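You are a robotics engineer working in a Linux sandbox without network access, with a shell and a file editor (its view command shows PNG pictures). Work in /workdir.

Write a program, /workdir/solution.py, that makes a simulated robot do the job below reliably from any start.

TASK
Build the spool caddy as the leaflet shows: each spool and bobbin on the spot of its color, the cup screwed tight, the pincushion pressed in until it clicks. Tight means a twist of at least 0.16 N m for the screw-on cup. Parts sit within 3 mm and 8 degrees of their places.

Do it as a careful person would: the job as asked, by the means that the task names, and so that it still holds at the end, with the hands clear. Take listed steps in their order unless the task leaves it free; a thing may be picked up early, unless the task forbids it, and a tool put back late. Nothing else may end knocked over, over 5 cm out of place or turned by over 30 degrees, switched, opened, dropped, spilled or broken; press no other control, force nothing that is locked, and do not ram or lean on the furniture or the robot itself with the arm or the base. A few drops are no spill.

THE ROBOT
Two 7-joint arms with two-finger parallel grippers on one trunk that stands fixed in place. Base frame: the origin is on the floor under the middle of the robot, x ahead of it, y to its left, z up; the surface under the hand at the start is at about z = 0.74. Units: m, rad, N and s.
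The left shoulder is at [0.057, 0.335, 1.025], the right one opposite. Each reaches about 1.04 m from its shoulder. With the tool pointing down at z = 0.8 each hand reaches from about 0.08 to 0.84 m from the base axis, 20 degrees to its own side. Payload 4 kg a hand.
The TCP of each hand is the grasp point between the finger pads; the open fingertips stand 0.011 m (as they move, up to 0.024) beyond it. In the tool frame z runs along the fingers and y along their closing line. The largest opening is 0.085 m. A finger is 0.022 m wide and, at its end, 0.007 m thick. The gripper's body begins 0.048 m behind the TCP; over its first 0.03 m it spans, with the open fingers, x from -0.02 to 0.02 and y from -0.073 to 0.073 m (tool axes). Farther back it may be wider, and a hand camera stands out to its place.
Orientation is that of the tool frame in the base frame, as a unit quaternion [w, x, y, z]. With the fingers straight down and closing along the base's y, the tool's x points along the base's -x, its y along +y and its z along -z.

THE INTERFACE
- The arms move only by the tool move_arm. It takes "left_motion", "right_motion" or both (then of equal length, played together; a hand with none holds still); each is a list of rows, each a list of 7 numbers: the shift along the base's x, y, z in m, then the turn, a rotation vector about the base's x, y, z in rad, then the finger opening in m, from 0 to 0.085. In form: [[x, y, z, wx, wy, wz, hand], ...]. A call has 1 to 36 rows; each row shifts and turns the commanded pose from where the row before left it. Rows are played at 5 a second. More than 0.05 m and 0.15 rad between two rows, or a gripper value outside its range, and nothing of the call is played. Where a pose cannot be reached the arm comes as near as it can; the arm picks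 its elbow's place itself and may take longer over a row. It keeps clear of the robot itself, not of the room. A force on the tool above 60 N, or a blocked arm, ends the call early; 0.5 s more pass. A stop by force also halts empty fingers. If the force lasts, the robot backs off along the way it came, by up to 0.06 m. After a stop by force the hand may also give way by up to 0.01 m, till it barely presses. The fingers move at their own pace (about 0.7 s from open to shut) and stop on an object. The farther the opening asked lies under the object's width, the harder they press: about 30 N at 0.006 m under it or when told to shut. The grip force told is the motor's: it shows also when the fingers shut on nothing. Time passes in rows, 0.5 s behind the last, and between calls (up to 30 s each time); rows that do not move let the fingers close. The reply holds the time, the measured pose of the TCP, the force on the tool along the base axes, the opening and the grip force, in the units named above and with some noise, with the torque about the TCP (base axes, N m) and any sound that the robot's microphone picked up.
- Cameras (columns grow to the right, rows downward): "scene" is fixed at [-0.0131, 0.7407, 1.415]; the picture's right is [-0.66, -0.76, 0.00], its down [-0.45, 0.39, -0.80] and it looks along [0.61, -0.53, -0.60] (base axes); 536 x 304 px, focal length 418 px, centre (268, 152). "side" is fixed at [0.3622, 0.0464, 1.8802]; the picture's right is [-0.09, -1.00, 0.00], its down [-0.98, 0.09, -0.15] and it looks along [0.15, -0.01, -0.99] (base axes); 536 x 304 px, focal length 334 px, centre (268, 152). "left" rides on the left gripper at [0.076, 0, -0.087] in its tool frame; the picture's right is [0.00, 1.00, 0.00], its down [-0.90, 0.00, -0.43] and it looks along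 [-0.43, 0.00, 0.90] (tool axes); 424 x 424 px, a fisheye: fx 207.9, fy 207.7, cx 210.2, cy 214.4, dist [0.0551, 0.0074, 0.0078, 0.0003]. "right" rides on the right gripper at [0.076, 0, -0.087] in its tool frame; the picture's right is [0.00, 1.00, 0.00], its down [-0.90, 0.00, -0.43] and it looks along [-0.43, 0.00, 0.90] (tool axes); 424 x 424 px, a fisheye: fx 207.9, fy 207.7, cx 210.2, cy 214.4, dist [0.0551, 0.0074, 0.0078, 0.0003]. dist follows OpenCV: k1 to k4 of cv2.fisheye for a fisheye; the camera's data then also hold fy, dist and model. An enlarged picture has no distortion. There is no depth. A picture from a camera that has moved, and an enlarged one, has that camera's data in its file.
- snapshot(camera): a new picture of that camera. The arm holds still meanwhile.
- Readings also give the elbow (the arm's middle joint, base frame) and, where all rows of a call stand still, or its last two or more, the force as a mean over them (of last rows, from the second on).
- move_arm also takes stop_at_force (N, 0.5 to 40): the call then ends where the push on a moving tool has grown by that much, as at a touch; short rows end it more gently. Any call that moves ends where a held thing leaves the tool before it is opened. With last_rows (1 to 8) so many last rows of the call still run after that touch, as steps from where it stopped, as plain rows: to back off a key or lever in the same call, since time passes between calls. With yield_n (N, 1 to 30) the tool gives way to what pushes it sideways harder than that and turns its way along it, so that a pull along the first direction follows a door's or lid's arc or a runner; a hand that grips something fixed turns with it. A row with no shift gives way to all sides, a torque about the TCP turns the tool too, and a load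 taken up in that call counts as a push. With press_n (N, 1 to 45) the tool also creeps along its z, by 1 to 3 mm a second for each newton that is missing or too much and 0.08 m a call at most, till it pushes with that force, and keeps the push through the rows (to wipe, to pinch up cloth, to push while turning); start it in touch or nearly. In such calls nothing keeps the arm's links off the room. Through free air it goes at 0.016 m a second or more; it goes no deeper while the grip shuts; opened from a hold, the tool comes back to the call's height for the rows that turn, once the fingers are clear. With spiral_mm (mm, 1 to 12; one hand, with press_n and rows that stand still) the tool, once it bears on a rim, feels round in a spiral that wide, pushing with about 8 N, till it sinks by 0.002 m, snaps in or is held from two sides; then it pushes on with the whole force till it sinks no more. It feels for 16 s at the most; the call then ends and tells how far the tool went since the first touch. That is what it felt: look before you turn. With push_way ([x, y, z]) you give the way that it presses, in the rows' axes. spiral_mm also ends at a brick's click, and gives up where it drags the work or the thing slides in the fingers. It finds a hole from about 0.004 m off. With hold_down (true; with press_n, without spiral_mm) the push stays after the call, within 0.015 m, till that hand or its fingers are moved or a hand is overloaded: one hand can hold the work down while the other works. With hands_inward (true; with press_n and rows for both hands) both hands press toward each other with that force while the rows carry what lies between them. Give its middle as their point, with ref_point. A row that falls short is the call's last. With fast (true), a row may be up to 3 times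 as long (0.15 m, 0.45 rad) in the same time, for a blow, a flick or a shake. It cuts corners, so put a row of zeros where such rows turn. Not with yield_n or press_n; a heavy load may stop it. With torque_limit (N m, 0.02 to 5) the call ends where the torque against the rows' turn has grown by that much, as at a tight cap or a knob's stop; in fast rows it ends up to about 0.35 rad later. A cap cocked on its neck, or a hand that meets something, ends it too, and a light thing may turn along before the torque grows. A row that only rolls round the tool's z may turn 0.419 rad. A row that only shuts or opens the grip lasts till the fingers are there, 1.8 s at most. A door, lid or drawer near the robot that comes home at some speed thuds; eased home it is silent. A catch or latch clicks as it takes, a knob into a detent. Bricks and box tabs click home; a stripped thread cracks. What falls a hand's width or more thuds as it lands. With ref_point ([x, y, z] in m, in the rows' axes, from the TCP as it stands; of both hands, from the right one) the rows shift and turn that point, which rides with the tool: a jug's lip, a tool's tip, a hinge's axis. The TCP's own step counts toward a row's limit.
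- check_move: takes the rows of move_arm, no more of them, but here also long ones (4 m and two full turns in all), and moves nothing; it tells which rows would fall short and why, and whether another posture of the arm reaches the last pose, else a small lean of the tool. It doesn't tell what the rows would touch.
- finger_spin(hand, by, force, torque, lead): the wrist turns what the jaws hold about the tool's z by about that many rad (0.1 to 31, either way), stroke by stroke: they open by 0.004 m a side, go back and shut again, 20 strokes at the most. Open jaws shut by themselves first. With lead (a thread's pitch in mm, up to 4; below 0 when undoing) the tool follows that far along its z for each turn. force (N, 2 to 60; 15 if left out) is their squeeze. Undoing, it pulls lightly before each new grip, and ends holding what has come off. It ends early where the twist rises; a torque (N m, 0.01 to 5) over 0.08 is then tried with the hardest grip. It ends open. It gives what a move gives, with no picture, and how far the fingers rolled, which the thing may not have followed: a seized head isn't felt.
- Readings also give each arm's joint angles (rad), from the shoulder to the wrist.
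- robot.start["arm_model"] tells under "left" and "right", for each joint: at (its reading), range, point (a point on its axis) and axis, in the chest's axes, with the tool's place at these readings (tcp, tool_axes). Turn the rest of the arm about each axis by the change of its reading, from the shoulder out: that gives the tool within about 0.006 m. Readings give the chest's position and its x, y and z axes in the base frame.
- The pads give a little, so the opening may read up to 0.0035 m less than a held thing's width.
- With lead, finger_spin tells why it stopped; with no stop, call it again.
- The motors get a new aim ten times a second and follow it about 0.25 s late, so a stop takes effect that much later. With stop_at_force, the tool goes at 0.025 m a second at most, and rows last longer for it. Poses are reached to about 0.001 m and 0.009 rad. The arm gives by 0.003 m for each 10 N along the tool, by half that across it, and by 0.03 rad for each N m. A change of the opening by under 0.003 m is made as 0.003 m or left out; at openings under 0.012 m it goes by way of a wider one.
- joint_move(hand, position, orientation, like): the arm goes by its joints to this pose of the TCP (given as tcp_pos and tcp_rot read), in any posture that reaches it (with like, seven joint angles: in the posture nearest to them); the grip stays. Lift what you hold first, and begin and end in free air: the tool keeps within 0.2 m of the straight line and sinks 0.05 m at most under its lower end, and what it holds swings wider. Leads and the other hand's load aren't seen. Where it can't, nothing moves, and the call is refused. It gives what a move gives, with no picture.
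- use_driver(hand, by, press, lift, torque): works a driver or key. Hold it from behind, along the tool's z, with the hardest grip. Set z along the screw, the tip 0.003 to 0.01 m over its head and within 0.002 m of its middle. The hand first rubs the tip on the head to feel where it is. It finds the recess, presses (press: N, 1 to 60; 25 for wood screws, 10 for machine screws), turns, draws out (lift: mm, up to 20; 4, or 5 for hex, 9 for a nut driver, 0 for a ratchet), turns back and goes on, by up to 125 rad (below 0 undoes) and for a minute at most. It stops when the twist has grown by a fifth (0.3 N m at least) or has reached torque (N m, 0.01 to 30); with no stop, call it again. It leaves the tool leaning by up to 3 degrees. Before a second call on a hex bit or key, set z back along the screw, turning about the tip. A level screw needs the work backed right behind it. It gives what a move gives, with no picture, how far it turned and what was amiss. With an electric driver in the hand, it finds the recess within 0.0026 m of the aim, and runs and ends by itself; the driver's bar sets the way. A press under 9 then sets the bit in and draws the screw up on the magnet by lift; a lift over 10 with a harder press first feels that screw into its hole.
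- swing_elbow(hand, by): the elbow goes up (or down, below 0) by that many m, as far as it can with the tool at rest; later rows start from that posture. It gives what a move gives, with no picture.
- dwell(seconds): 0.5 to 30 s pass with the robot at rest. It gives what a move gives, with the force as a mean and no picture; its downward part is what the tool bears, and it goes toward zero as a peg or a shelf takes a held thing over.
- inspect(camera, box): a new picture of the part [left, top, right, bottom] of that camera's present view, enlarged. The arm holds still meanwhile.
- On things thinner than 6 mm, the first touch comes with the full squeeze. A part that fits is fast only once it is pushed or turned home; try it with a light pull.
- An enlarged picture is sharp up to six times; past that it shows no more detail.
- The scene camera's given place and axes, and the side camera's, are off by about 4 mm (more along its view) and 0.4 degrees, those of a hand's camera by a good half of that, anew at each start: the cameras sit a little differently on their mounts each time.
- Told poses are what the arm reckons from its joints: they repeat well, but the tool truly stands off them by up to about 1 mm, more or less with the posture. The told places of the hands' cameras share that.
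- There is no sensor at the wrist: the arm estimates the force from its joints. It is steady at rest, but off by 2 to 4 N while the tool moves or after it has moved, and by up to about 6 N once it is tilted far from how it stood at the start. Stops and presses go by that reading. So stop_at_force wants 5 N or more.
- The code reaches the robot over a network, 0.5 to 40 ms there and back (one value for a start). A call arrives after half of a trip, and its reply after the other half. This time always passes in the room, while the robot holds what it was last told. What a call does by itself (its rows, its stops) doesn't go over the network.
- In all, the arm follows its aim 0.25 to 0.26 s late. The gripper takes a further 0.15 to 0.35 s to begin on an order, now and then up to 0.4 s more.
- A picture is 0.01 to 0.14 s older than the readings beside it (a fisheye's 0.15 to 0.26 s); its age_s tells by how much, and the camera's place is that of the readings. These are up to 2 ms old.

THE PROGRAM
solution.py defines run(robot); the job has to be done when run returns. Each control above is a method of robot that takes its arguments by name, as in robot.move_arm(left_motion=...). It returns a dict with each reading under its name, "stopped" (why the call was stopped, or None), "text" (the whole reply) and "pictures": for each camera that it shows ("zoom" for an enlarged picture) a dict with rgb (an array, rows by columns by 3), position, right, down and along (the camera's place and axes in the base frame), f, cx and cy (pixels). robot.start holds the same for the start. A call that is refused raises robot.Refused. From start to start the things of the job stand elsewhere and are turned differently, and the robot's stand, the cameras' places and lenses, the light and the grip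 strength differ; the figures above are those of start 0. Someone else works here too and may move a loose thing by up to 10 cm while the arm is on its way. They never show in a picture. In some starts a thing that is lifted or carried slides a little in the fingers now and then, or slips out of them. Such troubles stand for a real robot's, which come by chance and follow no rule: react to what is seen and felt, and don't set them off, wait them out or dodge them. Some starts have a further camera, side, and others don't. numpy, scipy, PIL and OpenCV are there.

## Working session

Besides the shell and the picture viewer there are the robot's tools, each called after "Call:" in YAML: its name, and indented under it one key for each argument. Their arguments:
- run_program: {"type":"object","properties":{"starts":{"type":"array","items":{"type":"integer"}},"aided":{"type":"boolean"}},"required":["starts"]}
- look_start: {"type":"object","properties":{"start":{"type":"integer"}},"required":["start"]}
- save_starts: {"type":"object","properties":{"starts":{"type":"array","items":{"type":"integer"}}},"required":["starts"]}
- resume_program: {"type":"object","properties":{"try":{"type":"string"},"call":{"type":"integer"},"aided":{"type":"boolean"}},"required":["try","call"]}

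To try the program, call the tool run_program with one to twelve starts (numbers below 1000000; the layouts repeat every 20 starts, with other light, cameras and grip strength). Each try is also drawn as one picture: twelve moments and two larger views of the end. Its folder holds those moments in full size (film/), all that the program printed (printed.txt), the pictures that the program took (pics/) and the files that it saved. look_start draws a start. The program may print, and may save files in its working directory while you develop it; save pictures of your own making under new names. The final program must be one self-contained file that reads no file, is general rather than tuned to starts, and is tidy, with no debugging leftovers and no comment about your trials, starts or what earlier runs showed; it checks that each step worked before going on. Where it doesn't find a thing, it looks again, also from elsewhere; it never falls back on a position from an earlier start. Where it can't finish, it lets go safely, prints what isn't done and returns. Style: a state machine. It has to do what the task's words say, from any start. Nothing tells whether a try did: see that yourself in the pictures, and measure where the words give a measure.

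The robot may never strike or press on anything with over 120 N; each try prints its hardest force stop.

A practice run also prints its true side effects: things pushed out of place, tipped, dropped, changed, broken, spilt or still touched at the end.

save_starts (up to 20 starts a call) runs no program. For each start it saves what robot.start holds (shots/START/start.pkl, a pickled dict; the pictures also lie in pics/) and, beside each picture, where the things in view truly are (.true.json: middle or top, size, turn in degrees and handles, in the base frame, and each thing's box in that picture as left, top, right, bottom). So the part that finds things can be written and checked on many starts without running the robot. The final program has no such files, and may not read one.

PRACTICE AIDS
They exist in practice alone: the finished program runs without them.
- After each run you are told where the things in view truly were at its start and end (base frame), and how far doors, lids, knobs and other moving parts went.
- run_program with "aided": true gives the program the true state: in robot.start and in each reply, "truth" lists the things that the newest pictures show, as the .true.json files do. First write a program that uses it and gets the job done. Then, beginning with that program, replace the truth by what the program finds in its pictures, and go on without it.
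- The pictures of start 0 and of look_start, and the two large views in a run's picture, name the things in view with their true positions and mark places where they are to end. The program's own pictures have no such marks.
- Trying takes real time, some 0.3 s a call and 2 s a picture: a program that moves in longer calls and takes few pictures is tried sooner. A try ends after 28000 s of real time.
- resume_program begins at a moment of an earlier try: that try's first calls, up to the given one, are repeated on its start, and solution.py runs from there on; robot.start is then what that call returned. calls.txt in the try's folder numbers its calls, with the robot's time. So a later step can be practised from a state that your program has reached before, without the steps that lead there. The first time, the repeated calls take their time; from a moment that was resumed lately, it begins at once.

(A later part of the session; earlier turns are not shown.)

View /workdir/tmp/a.png

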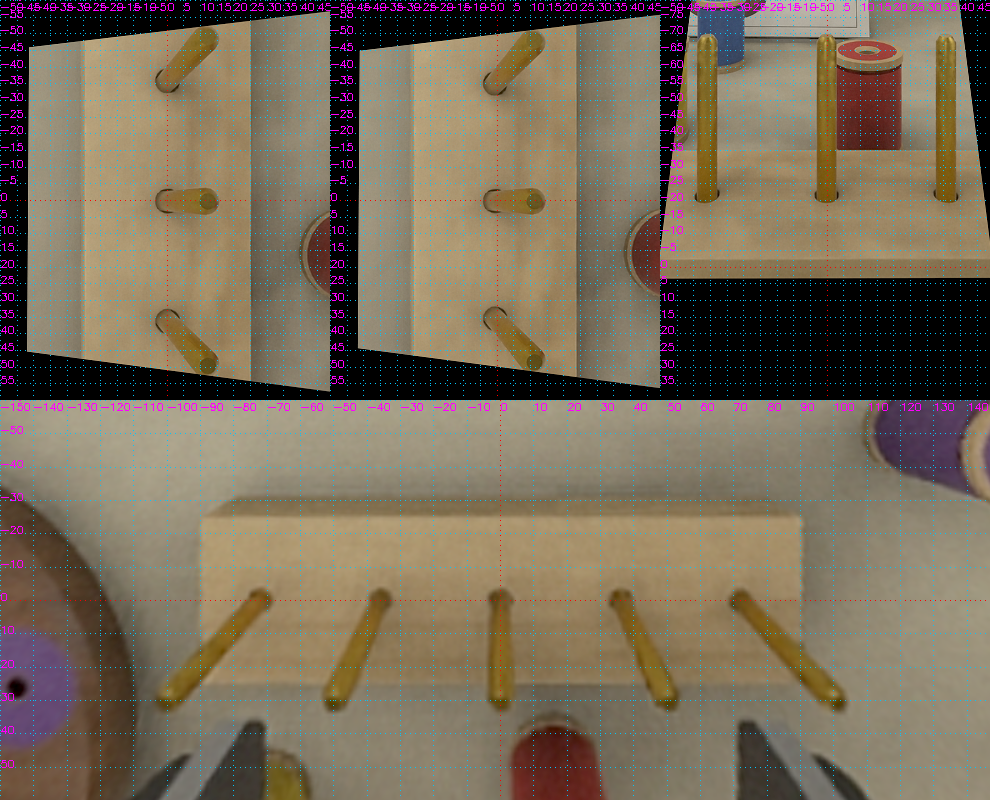

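```bash
cd /workdir; ls; ls dev tmp runs; cat dev/x0.py dev/x1.py dev/v0.py dev/k0.py
```

```text
dev
pics
runs
shots
solution.py
start0
tmp
dev:
e1.py
e2.py
e3.py
e4.py
e5.py
e6.py
k0.py
v0.py
x0.py
x1.py

runs:
002_start0
003_start0
004_start0
005_start0
006_start0
007_start0
008_start0
009_start0

tmp:
M.pkl
a.png
a.py
b.png
g.py
mont.py
scenes0.png
scenes1.png
stats.py
import math, pickle, time
import numpy as np, cv2
from scipy.spatial.transform import Rotation as Rot

def quat_mat(q): return Rot.from_quat([q[1],q[2],q[3],q[0]]).as_matrix()
def rv(v): return Rot.from_rotvec(v).as_matrix()
DOWN=np.diag([-1.,1,-1])
def tool(yaw=0,tilt=0):
    # yaw: heading the camera looks along; tilt>0: fingers lean along heading
    return rv([0,0,yaw])@rv([0,-tilt,0])@DOWN
class X:
    def __init__(s,robot):
        s.r=robot; s.last=robot.start; s.log=[('start',{},robot.start)]
        s.open={h:0.085 for h in ('left','right')}
    def call(s,name,**k):
        t=time.time()
        r=getattr(s.r,name)(**k)
        s.log.append((name,k,r))
        if 'left_tcp_pos' in r: s.last=r
        return r
    def pose(s,h): return np.array(s.last[h+'_tcp_pos']),quat_mat(s.last[h+'_tcp_rot'])
    def go(s,h,p=None,R=None,op=None,step=0.04,hold=1,quiet=False,**k):
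        p0,R0=s.pose(h)
        p=p0 if p is None else np.array(p,float); R=R0 if R is None else R
        if op is not None: s.open[h]=op
        w=Rot.from_matrix(R@R0.T).as_rotvec(); d=p-p0
        n=max(1,int(np.ceil(max(np.linalg.norm(d)/step,np.linalg.norm(w)/0.14))))
        rows=[[*(d/n),*(w/n),s.open[h]]]*n+[[0,0,0,0,0,0,s.open[h]]]*hold
        rows=[[float(v) for v in r] for r in rows]
        while rows:
            r=s.call('move_arm',**{h+'_motion':rows[:36]},**k); rows=rows[36:]
            if r['stopped']: break
        p1,R1=s.pose(h)
        if not quiet: print(f"go {h} t={r['time']} err {np.round((p1-p)*1e3,1)} rot {np.round(Rot.from_matrix(R1@R.T).as_rotvec(),4)} F {r[h+'_contact_force']} T {r[h+'_wrist_torque']} op {r[h+'_opening']} g {r[h+'_grip_force']} q {r[h+'_joint angles']} stopped {r['stopped']} pics {list(r['pictures'])}")
        return r
    def snap(s,c): return s.call('snapshot',camera=c)['pictures'][c]
    def zoom(s,c,box): return s.call('inspect',camera=c,box=[int(round(b)) for b in box])['pictures']['zoom']
    def cam(s,h):
        p,R=s.pose(h); c=dict(s.r.start['pictures'][h])
        c['position']=p+R@[0.076,0,-0.087]; c['right']=R@[0,1,0]; c['down']=R@[-0.9031,0,-0.4295]; c['along']=R@[-0.4295,0,0.9031]
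        return c
    def zoom_at(s,c,P,half):
        cam=s.cam(c) if c in('left','right') else s.r.start['pictures'][c]
        u,v=project(cam,P); H,W=cam['rgb'].shape[:2]; hv=half*H/W
        u=min(max(u,half),W-half); v=min(max(v,hv),H-hv)
        return s.zoom(c,[u-half,v-hv,u+half,v+hv])
    def save(s): pickle.dump(s.log,open('log.pkl','wb'))
def project(c,P):
    d=np.array(P)-c['position']; x,y,z=d@c['right'],d@c['down'],d@c['along']
    if c.get('model')=='fisheye':
        r=math.hypot(x,y); th=math.atan2(r,z); k=c['dist']; td=th*(1+k[0]*th**2+k[1]*th**4+k[2]*th**6+k[3]*th**8)
        return c['cx']+c['f']*td*x/max(r,1e-9), c['cy']+c['fy']*td*y/max(r,1e-9)
    return c['cx']+c['f']*x/z, c['cy']+c['f']*y/z
LOG=open('log.txt','w')
def say(*a): print(*a,file=LOG,flush=True)
def pose_R(cam,tilt=0):
    # cam: heading of the camera's side; tilt>0: fingers lean toward the camera's side
    return rv([0,0,cam+math.pi])@rv([0,tilt,0])@DOWN
class Y(X):
    def __init__(s,robot):
        super().__init__(robot); s.cmd={h:s.pose(h) for h in('left','right')}
        s.open={h:(0.0 if s.last[h+'_grip_force']>10 else min(0.085,s.last[h+'_opening'])) for h in s.cmd}
    def rep(s,h,r,tag=''):
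        say(f"{tag} {h} t={r['time']} p {r[h+'_tcp_pos']} F {r[h+'_contact_force']} T {r[h+'_wrist_torque']} op {r[h+'_opening']} g {r[h+'_grip_force']} q {r[h+'_joint angles']} {r['stopped'] or ''}",{k:v for k,v in r.items() if not k.startswith(('left_','right_','chest')) and k not in('text','pictures','time','stopped','truth')})
    def sync(s,h): s.cmd[h]=s.pose(h)
    def go(s,h,p=None,R=None,op=None,step=0.04,hold=0,rstep=0.14,tag='',d=None,**k):
        p0,R0=s.cmd[h]
        p=p0 if p is None else np.array(p,float); R=R0 if R is None else R
        if d is not None: p=p+d
        if op is not None: s.open[h]=op
        w=Rot.from_matrix(R@R0.T).as_rotvec(); d=p-p0
        n=max(1,int(np.ceil(max(np.linalg.norm(d)/step,np.linalg.norm(w)/rstep))))
        rows=[[*(d/n),*(w/n),s.open[h]]]*n+[[0,0,0,0,0,0,s.open[h]]]*hold
        rows=[[float(v) for v in r] for r in rows]
        s.cmd[h]=(p,R)
        while rows:
            r=s.call('move_arm',**{h+'_motion':rows[:36]},**k); rows=rows[36:]
            if r['stopped'] or 'press_n' in k: s.sync(h); break
        s.rep(h,r,tag); return r
    def look(s,h,P,half=45): return s.zoom_at(h,P,half)
    def truth(s,name):
        for n,k,r in s.log[::-1]:
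            if r.get('truth'): say('truth',[(t['name'],t['centre'],t['size'],t['yaw'],t['tilt']) for t in r['truth'] if any(x in t['name'] for x in name)]); return
def tip(w): return -0.0325+math.sqrt(0.057**2-((w/2-0.0052))**2) 
import numpy as np, cv2, math
from scipy.spatial.transform import Rotation as Rot
from scipy.optimize import least_squares
def rv(v): return Rot.from_rotvec(v).as_matrix()
class View:
    def __init__(s,pic,mount=np.zeros(6)):
        s.pic=pic; s.rgb=pic['rgb']
        u,_,vt=np.linalg.svd(np.column_stack([pic['right'],pic['down'],pic['along']]))
        s.R0=u@vt; s.p0=np.array(pic['position'],float); s.set(mount)
        s.img=cv2.GaussianBlur(pic['rgb'].astype('f4'),(0,0),0.8)
    def set(s,m):
        s.R=s.R0@rv(m[3:]); s.p=s.p0+s.R0@m[:3]; return s
    def project(s,P):
        d=(np.asarray(P)-s.p)@s.R; c=s.pic
        if c.get('model')=='fisheye':
            r=np.hypot(d[...,0],d[...,1]); t=np.arctan2(r,d[...,2]); k=c['dist']
            g=t*(1+k[0]*t**2+k[1]*t**4+k[2]*t**6+k[3]*t**8)/np.maximum(r,1e-9)
            return np.stack([c['cx']+c['f']*g*d[...,0],c['cy']+c['fy']*g*d[...,1]],-1)-0.5
        return np.stack([c['cx']+c['f']*d[...,0]/d[...,2],c['cy']+c['f']*d[...,1]/d[...,2]],-1)-0.5
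    def sample(s,uv):
        uv=uv.astype('f4'); return cv2.remap(s.img,uv[...,0],uv[...,1],cv2.INTER_CUBIC,borderMode=cv2.BORDER_REPLICATE)
    def rect(s,O,U,V,ur,vr,res,grid=0.005,gamma=0.7):
        u=np.arange(ur[0],ur[1],res);v=np.arange(vr[0],vr[1],res)
        uv=s.project(np.array(O)+u[None,:,None]*np.array(U)+v[:,None,None]*np.array(V)).astype('f4')
        im=cv2.remap(s.rgb,uv[...,0],uv[...,1],cv2.INTER_CUBIC)
        im=np.clip((im/255.)**gamma*255,0,255).astype('u1')
        for a in np.arange(-0.3,0.3,grid):
            x=int(round((a-ur[0])/res));y=int(round((a-vr[0])/res))
            col=(255,0,0) if abs(a)<1e-6 else (0,200,255)
            if 0<=x<len(u): im[::5,x]=col; cv2.putText(im,f'{a*1000:.0f}',(x,10),0,0.35,(255,0,255))
            if 0<=y<len(v): im[y,::5]=col; cv2.putText(im,f'{a*1000:.0f}',(0,y),0,0.35,(255,0,255))
        return im
def circle(c,r,n=40):
    a=np.arange(n)*2*np.pi/n
    return np.array(c)+r*np.stack([np.cos(a),np.sin(a),0*a],1), np.stack([-np.sin(a),np.cos(a),0*a],1)
def edges(v,P,T,L):
    uv=v.project(P); t=v.project(P+1e-4*T)-uv; t/=np.linalg.norm(t,axis=1,keepdims=True); n=np.stack([t[:,1],-t[:,0]],1)
    s=np.arange(-L-1,L+1.01,0.5)
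    pr=sum(v.sample(uv[:,None]+k*t[:,None]+s[None,:,None]*n[:,None]) for k in(-1,0,1))/3
    g=np.linalg.norm(pr[:,2:]-pr[:,:-2],axis=2); s=s[1:-1]
    i=np.argmax(g[:,1:-1],1)+1; j=np.arange(len(P)); a,b,c=g[j,i-1],g[j,i],g[j,i+1]
    ok=(b>=a)&(b>=c)&(b>2)&(uv>2).all(1)&(uv<np.array(v.rgb.shape[1::-1])-3).all(1)
    off=s[i]+0.25*(a-c)/np.minimum(a-2*b+c,-1e-6)
    return uv+off[:,None]*n,n,ok
import numpy as np
from scipy.spatial.transform import Rotation as Rot
class Kin:
    def __init__(s,start,h):
        m=start['arm_model'][h]; c=np.array(start['chest position']); A=np.array(start['chest axes']).T
        s.q0=np.array(m['at']); s.lim=np.array(m['range'])
        s.pt=c+np.array(m['point'])@A.T; s.ax=np.array(m['axis'])@A.T; s.ax/=np.linalg.norm(s.ax,axis=1,keepdims=True)
        s.tcp=c+A@m['tcp']; s.R=A@np.array(m['tool_axes']).T
    def fk(s,q):
        R=np.eye(3);t=np.zeros(3);P=[];W=[]
        Rs=Rot.from_rotvec(s.ax*(q-s.q0)[:,None]).as_matrix()
        for i in range(7):
            P.append(R@s.pt[i]+t);W.append(R@s.ax[i])
            t=t+R@(s.pt[i]-Rs[i]@s.pt[i]);R=R@Rs[i]
        p=R@s.tcp+t;P=np.array(P);W=np.array(W)
        return p,R@s.R,np.vstack([np.cross(W,p-P).T,W.T]),P
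```

```bash
cd /workdir; cat tmp/g.py; cat tmp/mont.py; cat tmp/stats.py; cat dev/e6.py; ls shots/0 shots/0/pics; cat shots/0/pics/*left*.true.json | head -60
```

```text
import pickle,sys,numpy as np,cv2
sys.path.insert(0,'dev')
from v0 import *
L=pickle.load(open('runs/006_start0/log.pkl','rb'))
def views(h,t): return [View(r['pictures']['zoom']) for n,k,r in L if n=='inspect' and k['camera']==h and k.get('tag')==t]
def model(g):
    x,y,z,a,ring,rs=g
    C=[circle([x+ring*np.cos(a+i*2*np.pi/5),y+ring*np.sin(a+i*2*np.pi/5),z],rs) for i in range(5)]
    return np.vstack([c[0] for c in C]),np.vstack([c[1] for c in C])
M={}
for h in ('left','right'):
    V=views(h,'base')
    p=np.r_[0.653,0.1,0.762,np.pi,0.069,0.0177,np.zeros(6),np.zeros(6*len(V))]
    for Ls in (8,4,2,2):
        E=[edges(v.set(p[6:12]+p[12+6*i:18+6*i]),*model(p[:6]),Ls) for i,v in enumerate(V)]
        def res(p):
            P=model(p[:6])[0]
            r=[(((v.set(p[6:12]+p[12+6*i:18+6*i]).project(P)-e)*n).sum(1)*ok)/0.3 for i,(v,(e,n,ok)) in enumerate(zip(V,E))]
            return np.concatenate(r+[p[6:12]/([.003]*3+[.005]*3),p[12:]/np.tile([.0003]*3+[.0007]*3,len(V)),[(p[2]-0.762)/0.0005]])
        s=least_squares(res,p,loss='soft_l1',x_scale=1e-3); p=s.x
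    print(np.round(p[:12]*1e3,2).tolist(),np.median(np.abs(s.fun[:800]))*0.3); M[h]=p[6:12]
pickle.dump(M,open('tmp/M.pkl','wb'))
import sys,glob
from PIL import Image, ImageDraw
def mont(fs,out,cols=3,scale=1.0):
    ims=[Image.open(f).convert('RGB') for f in fs]
    if scale!=1: ims=[im.resize((int(im.width*scale),int(im.height*scale)),Image.LANCZOS) for im in ims]
    w=max(i.width for i in ims);h=max(i.height for i in ims)
    rows=(len(ims)+cols-1)//cols
    W=Image.new('RGB',(w*cols,h*rows))
    d=ImageDraw.Draw(W)
    for i,im in enumerate(ims):
        W.paste(im,((i%cols)*w,(i//cols)*h)); d.text(((i%cols)*w+2,(i//cols)*h+2),fs[i].split('/')[-1],fill=(255,255,0))
    W.save(out)
if __name__=='__main__':
    mont(sys.argv[4:],sys.argv[1],int(sys.argv[2]),float(sys.argv[3]))
import json,glob,pickle,numpy as np
for i in range(20):
    s=pickle.load(open(f'shots/{i}/start.pkl','rb'))
    th={}
    for f in glob.glob(f'shots/{i}/pics/*.true.json'):
        for t in json.load(open(f))['things']:
            th[(t['name'],tuple(t['centre']))]=t
    names=set(k[0] for k in th)
    print(i, list(s['pictures']), 'L',s['left_tcp_pos'],'R',s['right_tcp_pos'], s['chest position'])
    for n in sorted(names):
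        print('    ',n,[(k[1][0],k[1][1],) for k in th if k[0]==n], [ (t['size'],t['foot_top_z'],t['yaw']) for k,t in th.items() if k[0]==n][0])
def run(robot):
    robot.start['pictures']={c:robot.snapshot(camera=c)['pictures'][c] for c in ('left','right')}
    x=Y(robot); L,Rr='left','right'; pi=math.pi
    B=np.array([0.6531,0.1003]); C=np.array([0.7729,0.4633])
    x.go(L,[0.72,0.45,0.9],pose_R(2.0,0)); x.go(L,[*C,0.86],pose_R(0.2,0.15),op=0.08); x.go(L,[*C,0.771],step=0.02); x.go(L,op=0,hold=3,tag='shut')
    x.go(L,[0.70,0.4,0.97]); x.look(L,[0.70,0.4,0.96],70); x.go(L,[*B,0.97],pose_R(-0.5,0.15)); x.go(L,[*B,0.942],hold=2); x.look(Rr,[*B,0.91],35)
    x.go(L,[*B,0.92],step=0.003,stop_at_force=8,tag='insert'); x.look(Rr,[*B,0.91],35)
    x.go(L,op=0.08,hold=2);x.look(Rr,[*B,0.91],35); x.go(L,[*B,0.99]); x.go(L,[*B,0.975],pose_R(-0.5,0),op=0.0,hold=3)
    x.go(L,[*B,0.95],step=0.003,stop_at_force=8,tag='touch'); x.look(Rr,[*B,0.91],35)
    for i in range(12):
        r=x.go(L,d=[0,0,-0.0015],tag='push',hold=1)
        if r['left_contact_force'][2]>45 or r['stopped']: break
    x.look(Rr,[*B,0.91],35)
    x.go(L,[*B,1.0]); x.look(Rr,[*B,0.91],35); x.look(L,[*B,0.91],50)
    x.save()
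shots/0:
pics
start.pkl

shots/0/pics:
000_left.json
000_left.png
000_left.true.json
000_right.json
000_right.png
000_right.true.json
000_scene.json
000_scene.png
000_scene.true.json
000_side.json
000_side.png
000_side.true.json
{"time_s": 0.0, "things": [{"name": "caddy base", "centre": [0.653, 0.1, 0.815], "size": [0.18, 0.18, 0.149], "yaw": -90.0, "tilt": 0, "foot_top_z": [0.74, 0.889], "box": [102, 202, 172, 268]}, {"name": "spool pin", "centre": [0.605, 0.382, 0.778], "size": [0.006, 0.006, 0.064], "yaw": -90.0, "tilt": 0, "foot_top_z": [0.746, 0.81]}, {"name": "quilting spool", "centre": [0.669, 0.328, 0.762], "size": [0.031, 0.031, 0.044], "yaw": 28.0, "tilt": 0, "foot_top_z": [0.74, 0.784], "box": [221, 236, 236, 257]}, {"name": "plastic bobbin", "centre": [0.719, -0.047, 0.746], "size": [0.021, 0.021, 0.012], "yaw": 178.0, "tilt": 0, "foot_top_z": [0.74, 0.752], "box": [88, 251, 97, 259]}, {"name": "spool pin", "centre": [0.605, 0.346, 0.778], "size": [0.006, 0.006, 0.064], "yaw": -90.0, "tilt": 0, "foot_top_z": [0.746, 0.81]}, {"name": "quilting spool", "centre": [0.68, 0.231, 0.762], "size": [0.031, 0.031, 0.044], "yaw": 114.0, "tilt": 0, "foot_top_z": [0.74, 0.784], "box": [180, 240, 195, 261]}, {"name": "plastic bobbin", "centre": [0.461, -0.193, 0.746], "size": [0.021, 0.021, 0.012], "yaw": -154.0, "tilt": 0, "foot_top_z": [0.74, 0.752], "box": [22, 164, 31, 173]}, {"name": "spool pin", "centre": [0.605, 0.31, 0.778], "size": [0.006, 0.006, 0.064], "yaw": -90.0, "tilt": 0, "foot_top_z": [0.746, 0.81]}, {"name": "quilting spool", "centre": [0.46, 0.314, 0.762], "size": [0.031, 0.031, 0.044], "yaw": -101.0, "tilt": 0, "foot_top_z": [0.74, 0.784], "box": [217, 149, 234, 169]}, {"name": "plastic bobbin", "centre": [0.776, -0.05, 0.746], "size": [0.021, 0.021, 0.012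], "yaw": -43.0, "tilt": 0, "foot_top_z": [0.74, 0.752], "box": [93, 266, 101, 274]}, {"name": "spool pin", "centre": [0.605, 0.274, 0.778], "size": [0.006, 0.006, 0.064], "yaw": -90.0, "tilt": 0, "foot_top_z": [0.746, 0.81]}, {"name": "quilting spool", "centre": [0.771, 0.243, 0.762], "size": [0.031, 0.031, 0.044], "yaw": -37.0, "tilt": 0, "foot_top_z": [0.74, 0.784], "box": [187, 268, 201, 288]}, {"name": "plastic bobbin", "centre": [0.646, -0.3, 0.746], "size": [0.021, 0.021, 0.012], "yaw": 106.0, "tilt": 0, "foot_top_z": [0.74, 0.752], "box": [18, 226, 25, 233]}, {"name": "spool pin", "centre": [0.605, 0.238, 0.778], "size": [0.006, 0.006, 0.064], "yaw": -90.0, "tilt": 0, "foot_top_z": [0.746, 0.81]}, {"name": "quilting spool", "centre": [0.557, 0.448, 0.762], "size": [0.031, 0.031, 0.044], "yaw": -149.0, "tilt": 0, "foot_top_z": [0.74, 0.784], "box": [274, 193, 293, 214]}, {"name": "plastic bobbin", "centre": [0.808, -0.177, 0.746], "size": [0.021, 0.021, 0.012], "yaw": 178.0, "tilt": 0, "foot_top_z": [0.74, 0.752], "box": [63, 270, 71, 279]}]}
```

View /workdir/tmp/scenes0.png

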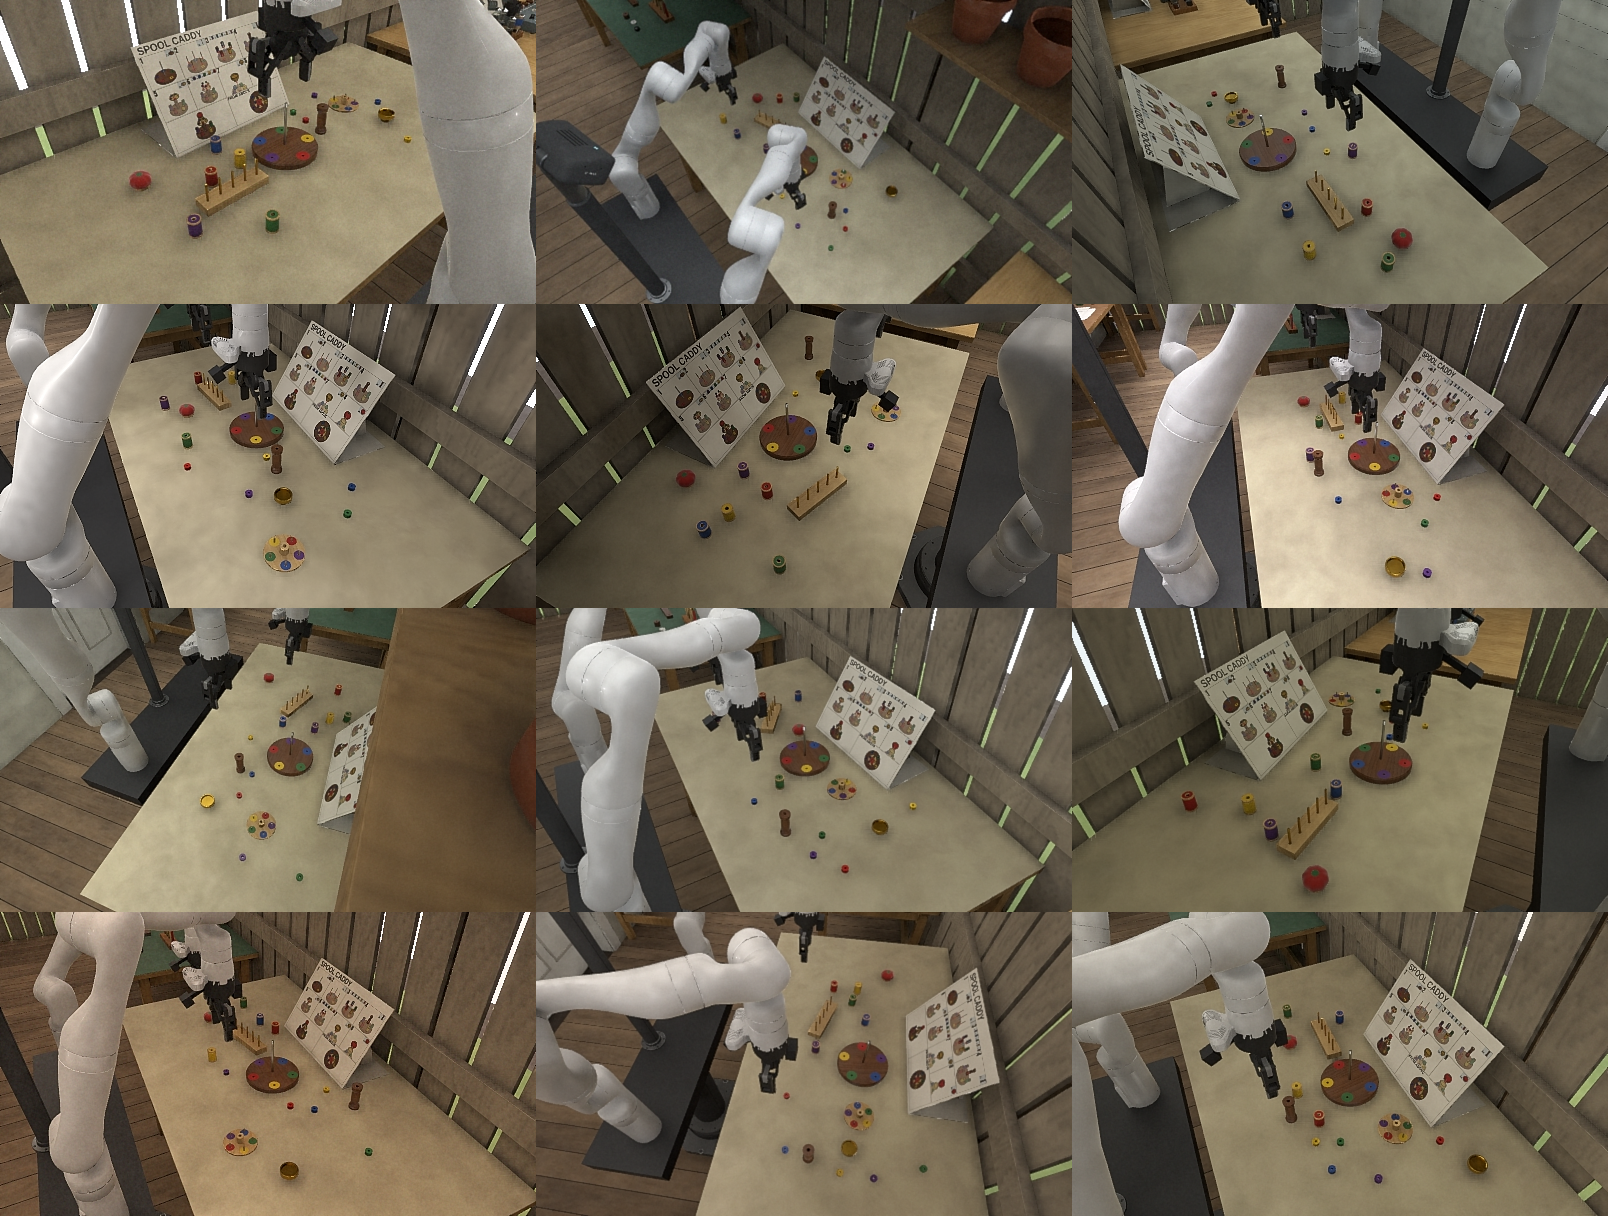

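```bash
cd /workdir; python3 - <<'E'
import pickle,numpy as np
s=pickle.load(open('shots/0/start.pkl','rb'))
print(s.keys()); print(s['arm_model']); print({k:(v if k!='rgb' else v.shape) for k,v in s['pictures']['left'].items()})
import json,glob
for i in range(20):
    s=pickle.load(open(f'shots/{i}/start.pkl','rb'))
    th={}
    for f in glob.glob(f'shots/{i}/pics/*.true.json'):
        for t in json.load(open(f))['things']:
            th[(t['name'],tuple(t['centre']))]=t
    b=[k[1] for k in th if k[0]=='caddy base']
    print(i,list(s['pictures'])[3:],s['left_tcp_pos'],s['right_tcp_pos'],s['chest position'],b[0][:2], sorted(set(k[0] for k in th)))
E
```

```text
dict_keys(['stopped', 'text', 'time', 'left_tcp_pos', 'left_tcp_rot', 'left_contact_force', 'left_wrist_torque', 'left_opening', 'left_grip_force', 'left_joint angles', 'left_elbow', 'right_tcp_pos', 'right_tcp_rot', 'right_contact_force', 'right_wrist_torque', 'right_opening', 'right_grip_force', 'right_joint angles', 'right_elbow', 'chest position', 'chest axes', 'pictures', 'arm_model'])
{'left': {'at': [-0.54856, 0.35535, -0.94457, 1.46014, 0.28711, 1.47149, 2.74715], 'range': [[-3.05433, 3.05433], [-2.19911, 2.19911], [-3.05433, 3.05433], [0.03491, 2.53073], [-3.05433, 3.05433], [-2.04204, 2.04204], [-3.05433, 3.05433]], 'point': [[0.06, 0.33, -0.1284], [0.0572, 0.3346, 0.0], [0.1163, 0.3782, 0.1972], [0.1766, 0.4107, 0.3963], [0.3659, 0.3253, 0.3774], [0.4631, 0.2846, 0.3669], [0.4631, 0.2844, 0.1995]], 'axis': [[0.0, 0.0, -1.0], [-0.5215, 0.8533, 0.0], [0.2969, 0.1814, 0.9375], [0.3426, 0.8962, -0.2819], [0.9187, -0.3823, -0.0991], [0.3842, 0.9232, -0.0002], [-0.0001, -0.0001, -1.0]], 'slides': [False, False, False, False, False, False, False], 'tcp': [0.4631, 0.2844, 0.0574], 'tool_axes': [[-1.0, -0.0001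, 0.0001], [-0.0001, 1.0, -0.0001], [-0.0001, -0.0001, -1.0]]}, 'right': {'at': [0.02583, 0.36408, -0.6552, 1.46259, 0.22253, 1.39033, 2.45114], 'range': [[-3.05433, 3.05433], [-2.19911, 2.19911], [-3.05433, 3.05433], [0.03491, 2.53073], [-3.05433, 3.05433], [-2.04204, 2.04204], [-3.05433, 3.05433]], 'point': [[0.06, -0.33, -0.1284], [0.0601, -0.3354, 0.0], [0.1352, -0.3398, 0.1966], [0.2063, -0.3329, 0.3946], [0.3608, -0.1976, 0.3585], [0.4411, -0.1312, 0.3394], [0.441, -0.1311, 0.172]], 'axis': [[0.0, 0.0, 1.0], [-0.0259, 0.9997, 0.0], [-0.356, -0.0092, -0.9345], [-0.5897, 0.778, 0.217], [-0.7592, -0.6256, 0.1798], [-0.6359, 0.7717, -0.0001], [0.0002, 0.0003, 1.0]], 'slides': [False, False, False, False, False, False, False], 'tcp': [0.4409, -0.1311, 0.0299], 'tool_axes': [[-1.0, 0.0012, 0.0002], [0.0012, 1.0, -0.0003], [-0.0002, -0.0003, -1.0]]}}
{'position': array([0.3874, 0.2853, 1.1692]), 'right': array([1.0e-04, 1.0e+00, 1.2e-03]), 'down': array([ 9.030e-01, -5.000e-04,  4.296e-01]), 'along': array([ 0.4296,  0.001 , -0.903 ]), 'f': 207.9, 'cx': 210.2, 'cy': 214.4, 'fy': 207.7, 'dist': array([0.0551, 0.0074, 0.0078, 0.0003]), 'model': 'fisheye', 'age_s': 0.21, 'rgb': (424, 424, 3)}
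0 ['side'] [0.4629, 0.2847, 1.0822] [0.4407, -0.1311, 1.0546] [0.0001, 0.0, 1.0246] (0.653, 0.1) ['caddy base', 'plastic bobbin', 'quilting spool', 'spool pin']
1 ['side'] [0.5341, 0.4217, 1.0106] [0.4432, -0.1214, 1.0386] [0.0, 0.0, 1.0249] (0.671, 0.14) ['caddy base', 'plastic bobbin', 'quilting spool', 'spool pin']
2 ['side'] [0.5041, 0.2032, 1.0167] [0.4953, -0.2227, 1.0474] [-0.0001, -0.0001, 1.0246] (0.625, -0.043) ['caddy base', 'plastic bobbin', 'quilting spool', 'spool pin']
3 ['side'] [0.5157, 0.1711, 1.043] [0.5158, -0.1712, 0.9945] [0.0002, 0.0, 1.0247] (0.619, 0.026) ['caddy base', 'plastic bobbin', 'quilting spool', 'spool pin']
4 ['side'] [0.4674, 0.2774, 1.0235] [0.5169, -0.1662, 1.0082] [-0.0, -0.0002, 1.0246] (0.683, 0.141) ['caddy base', 'plastic bobbin', 'quilting spool', 'spool pin']
5 ['side'] [0.4923, 0.2994, 1.0528] [0.5296, -0.1228, 0.9886] [0.0, 0.0003, 1.0248] (0.627, -0.02) ['caddy base', 'plastic bobbin', 'quilting spool', 'spool pin']
6 ['side'] [0.5225, 0.1498, 1.023] [0.412, -0.2036, 1.0805] [0.0, 0.0002, 1.0246] (0.609, -0.098) ['caddy base', 'plastic bobbin', 'quilting spool', 'spool pin']
7 ['side'] [0.4956, 0.2235, 1.0252] [0.4367, -0.1434, 1.0722] [0.0001, -0.0001, 1.0247] (0.713, 0.08) ['bobbin deck', 'caddy base', 'plastic bobbin', 'quilting spool', 'spool pin', 'turned column']
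8 ['side'] [0.4695, 0.2738, 1.067] [0.5273, -0.2371, 1.0001] [0.0001, -0.0002, 1.0249] (0.597, 0.005) ['caddy base', 'plastic bobbin', 'quilting spool', 'spool pin']
9 ['side'] [0.4975, 0.2192, 0.9917] [0.439, -0.1366, 1.0634] [0.0002, 0.0001, 1.0247] (0.644, -0.014) ['caddy base', 'plastic bobbin', 'quilting spool', 'spool pin']
10 ['side'] [0.4868, 0.2416, 1.0259] [0.4847, -0.2474, 1.0663] [0.0001, 0.0002, 1.0248] (0.725, 0.009) ['caddy base', 'plastic bobbin', 'quilting spool', 'spool pin']
11 ['side'] [0.4269, 0.3372, 1.0868] [0.3742, -0.0422, 1.0681] [0.0001, 0.0, 1.0248] (0.642, 0.104) ['caddy base', 'plastic bobbin', 'quilting spool', 'spool pin', 'turned column']
12 ['side'] [0.4401, 0.1335, 1.0888] [0.4524, -0.3005, 1.084] [-0.0002, -0.0001, 1.0247] (0.684, -0.046) ['caddy base', 'plastic bobbin', 'quilting spool', 'spool pin']
13 ['side'] [0.4365, 0.1474, 1.09] [0.5255, -0.2596, 1.0165] [-0.0001, -0.0, 1.0248] (0.475, -0.041) ['caddy base', 'plastic bobbin', 'quilting spool', 'spool pin']
14 ['side'] [0.4872, 0.2405, 0.9945] [0.4883, -0.2384, 1.0161] [0.0001, 0.0001, 1.0248] (0.655, -0.03) ['caddy base', 'plastic bobbin', 'quilting spool', 'spool pin']
15 ['side'] [0.5197, 0.1582, 0.9886] [0.4965, -0.2218, 1.0327] [-0.0, -0.0, 1.0248] (0.663, -0.121) ['caddy base', 'plastic bobbin', 'quilting spool', 'spool pin']
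16 ['side'] [0.5107, 0.1852, 0.9861] [0.5008, -0.2119, 1.0374] [-0.0, 0.0, 1.0247] (0.544, -0.007) ['caddy base', 'plastic bobbin', 'quilting spool', 'spool pin']
17 ['side'] [0.5348, 0.096, 0.9951] [0.4694, -0.2743, 1.0252] [0.0001, -0.0003, 1.0249] (0.441, -0.019) ['caddy base', 'plastic bobbin', 'quilting spool', 'spool pin']
18 ['side'] [0.5296, 0.1209, 0.9912] [0.4683, -0.2762, 1.0162] [-0.0, 0.0002, 1.0247] (0.467, -0.232) ['caddy base', 'plastic bobbin', 'quilting spool', 'spool pin']
19 ['side'] [0.5153, 0.172, 1.0007] [0.4658, -0.2801, 1.0396] [0.0002, 0.0003, 1.0248] (0.604, -0.014) ['caddy base', 'plastic bobbin', 'quilting spool', 'spool pin']
```

```bash
cd /workdir; python3 tmp/mont.py tmp/a.png 3 1.0 shots/{1,6,13,17,18,10}/pics/000_scene.png shots/{1,6,13,17,18,10}/pics/000_side.png; python3 - <<'E'
import pickle,numpy as np
np.set_printoptions(precision=3,suppress=True)
for i in (1,6,13,17,18,10):
    s=pickle.load(open(f'shots/{i}/start.pkl','rb'))
    for c in ('scene','side'):
        p=s['pictures'][c]; print(i,c,p['position'],p['along'],p['f'])
E
```

```text
1 scene [ 0.05  -0.692  2.234] [ 0.362  0.467 -0.806] 417.6
1 side [0.356 0.012 1.786] [ 0.384  0.155 -0.91 ] 401.2
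6 scene [ 0.755 -0.742  1.611] [-0.205  0.561 -0.802] 278.8
6 side [ 0.306 -0.326  1.848] [ 0.244  0.239 -0.94 ] 321.9
13 scene [0.082 0.716 1.454] [ 0.539 -0.614 -0.577] 417.6
13 side [0.541 0.106 1.923] [ 0.053 -0.119 -0.991] 327.4
17 scene [0.243 0.837 1.46 ] [ 0.348 -0.693 -0.631] 412.9
17 side [0.817 0.103 1.91 ] [-0.212 -0.113 -0.971] 298.2
18 scene [ 0.347 -1.041  1.502] [ 0.15   0.75  -0.644] 310.0
18 side [0.183 0.042 1.878] [ 0.363 -0.154 -0.919] 417.6
10 scene [ 0.601 -0.583  1.671] [-0.078  0.525 -0.848] 304.7
10 side [0.353 0.033 1.878] [ 0.222 -0.02  -0.975] 385.9
```

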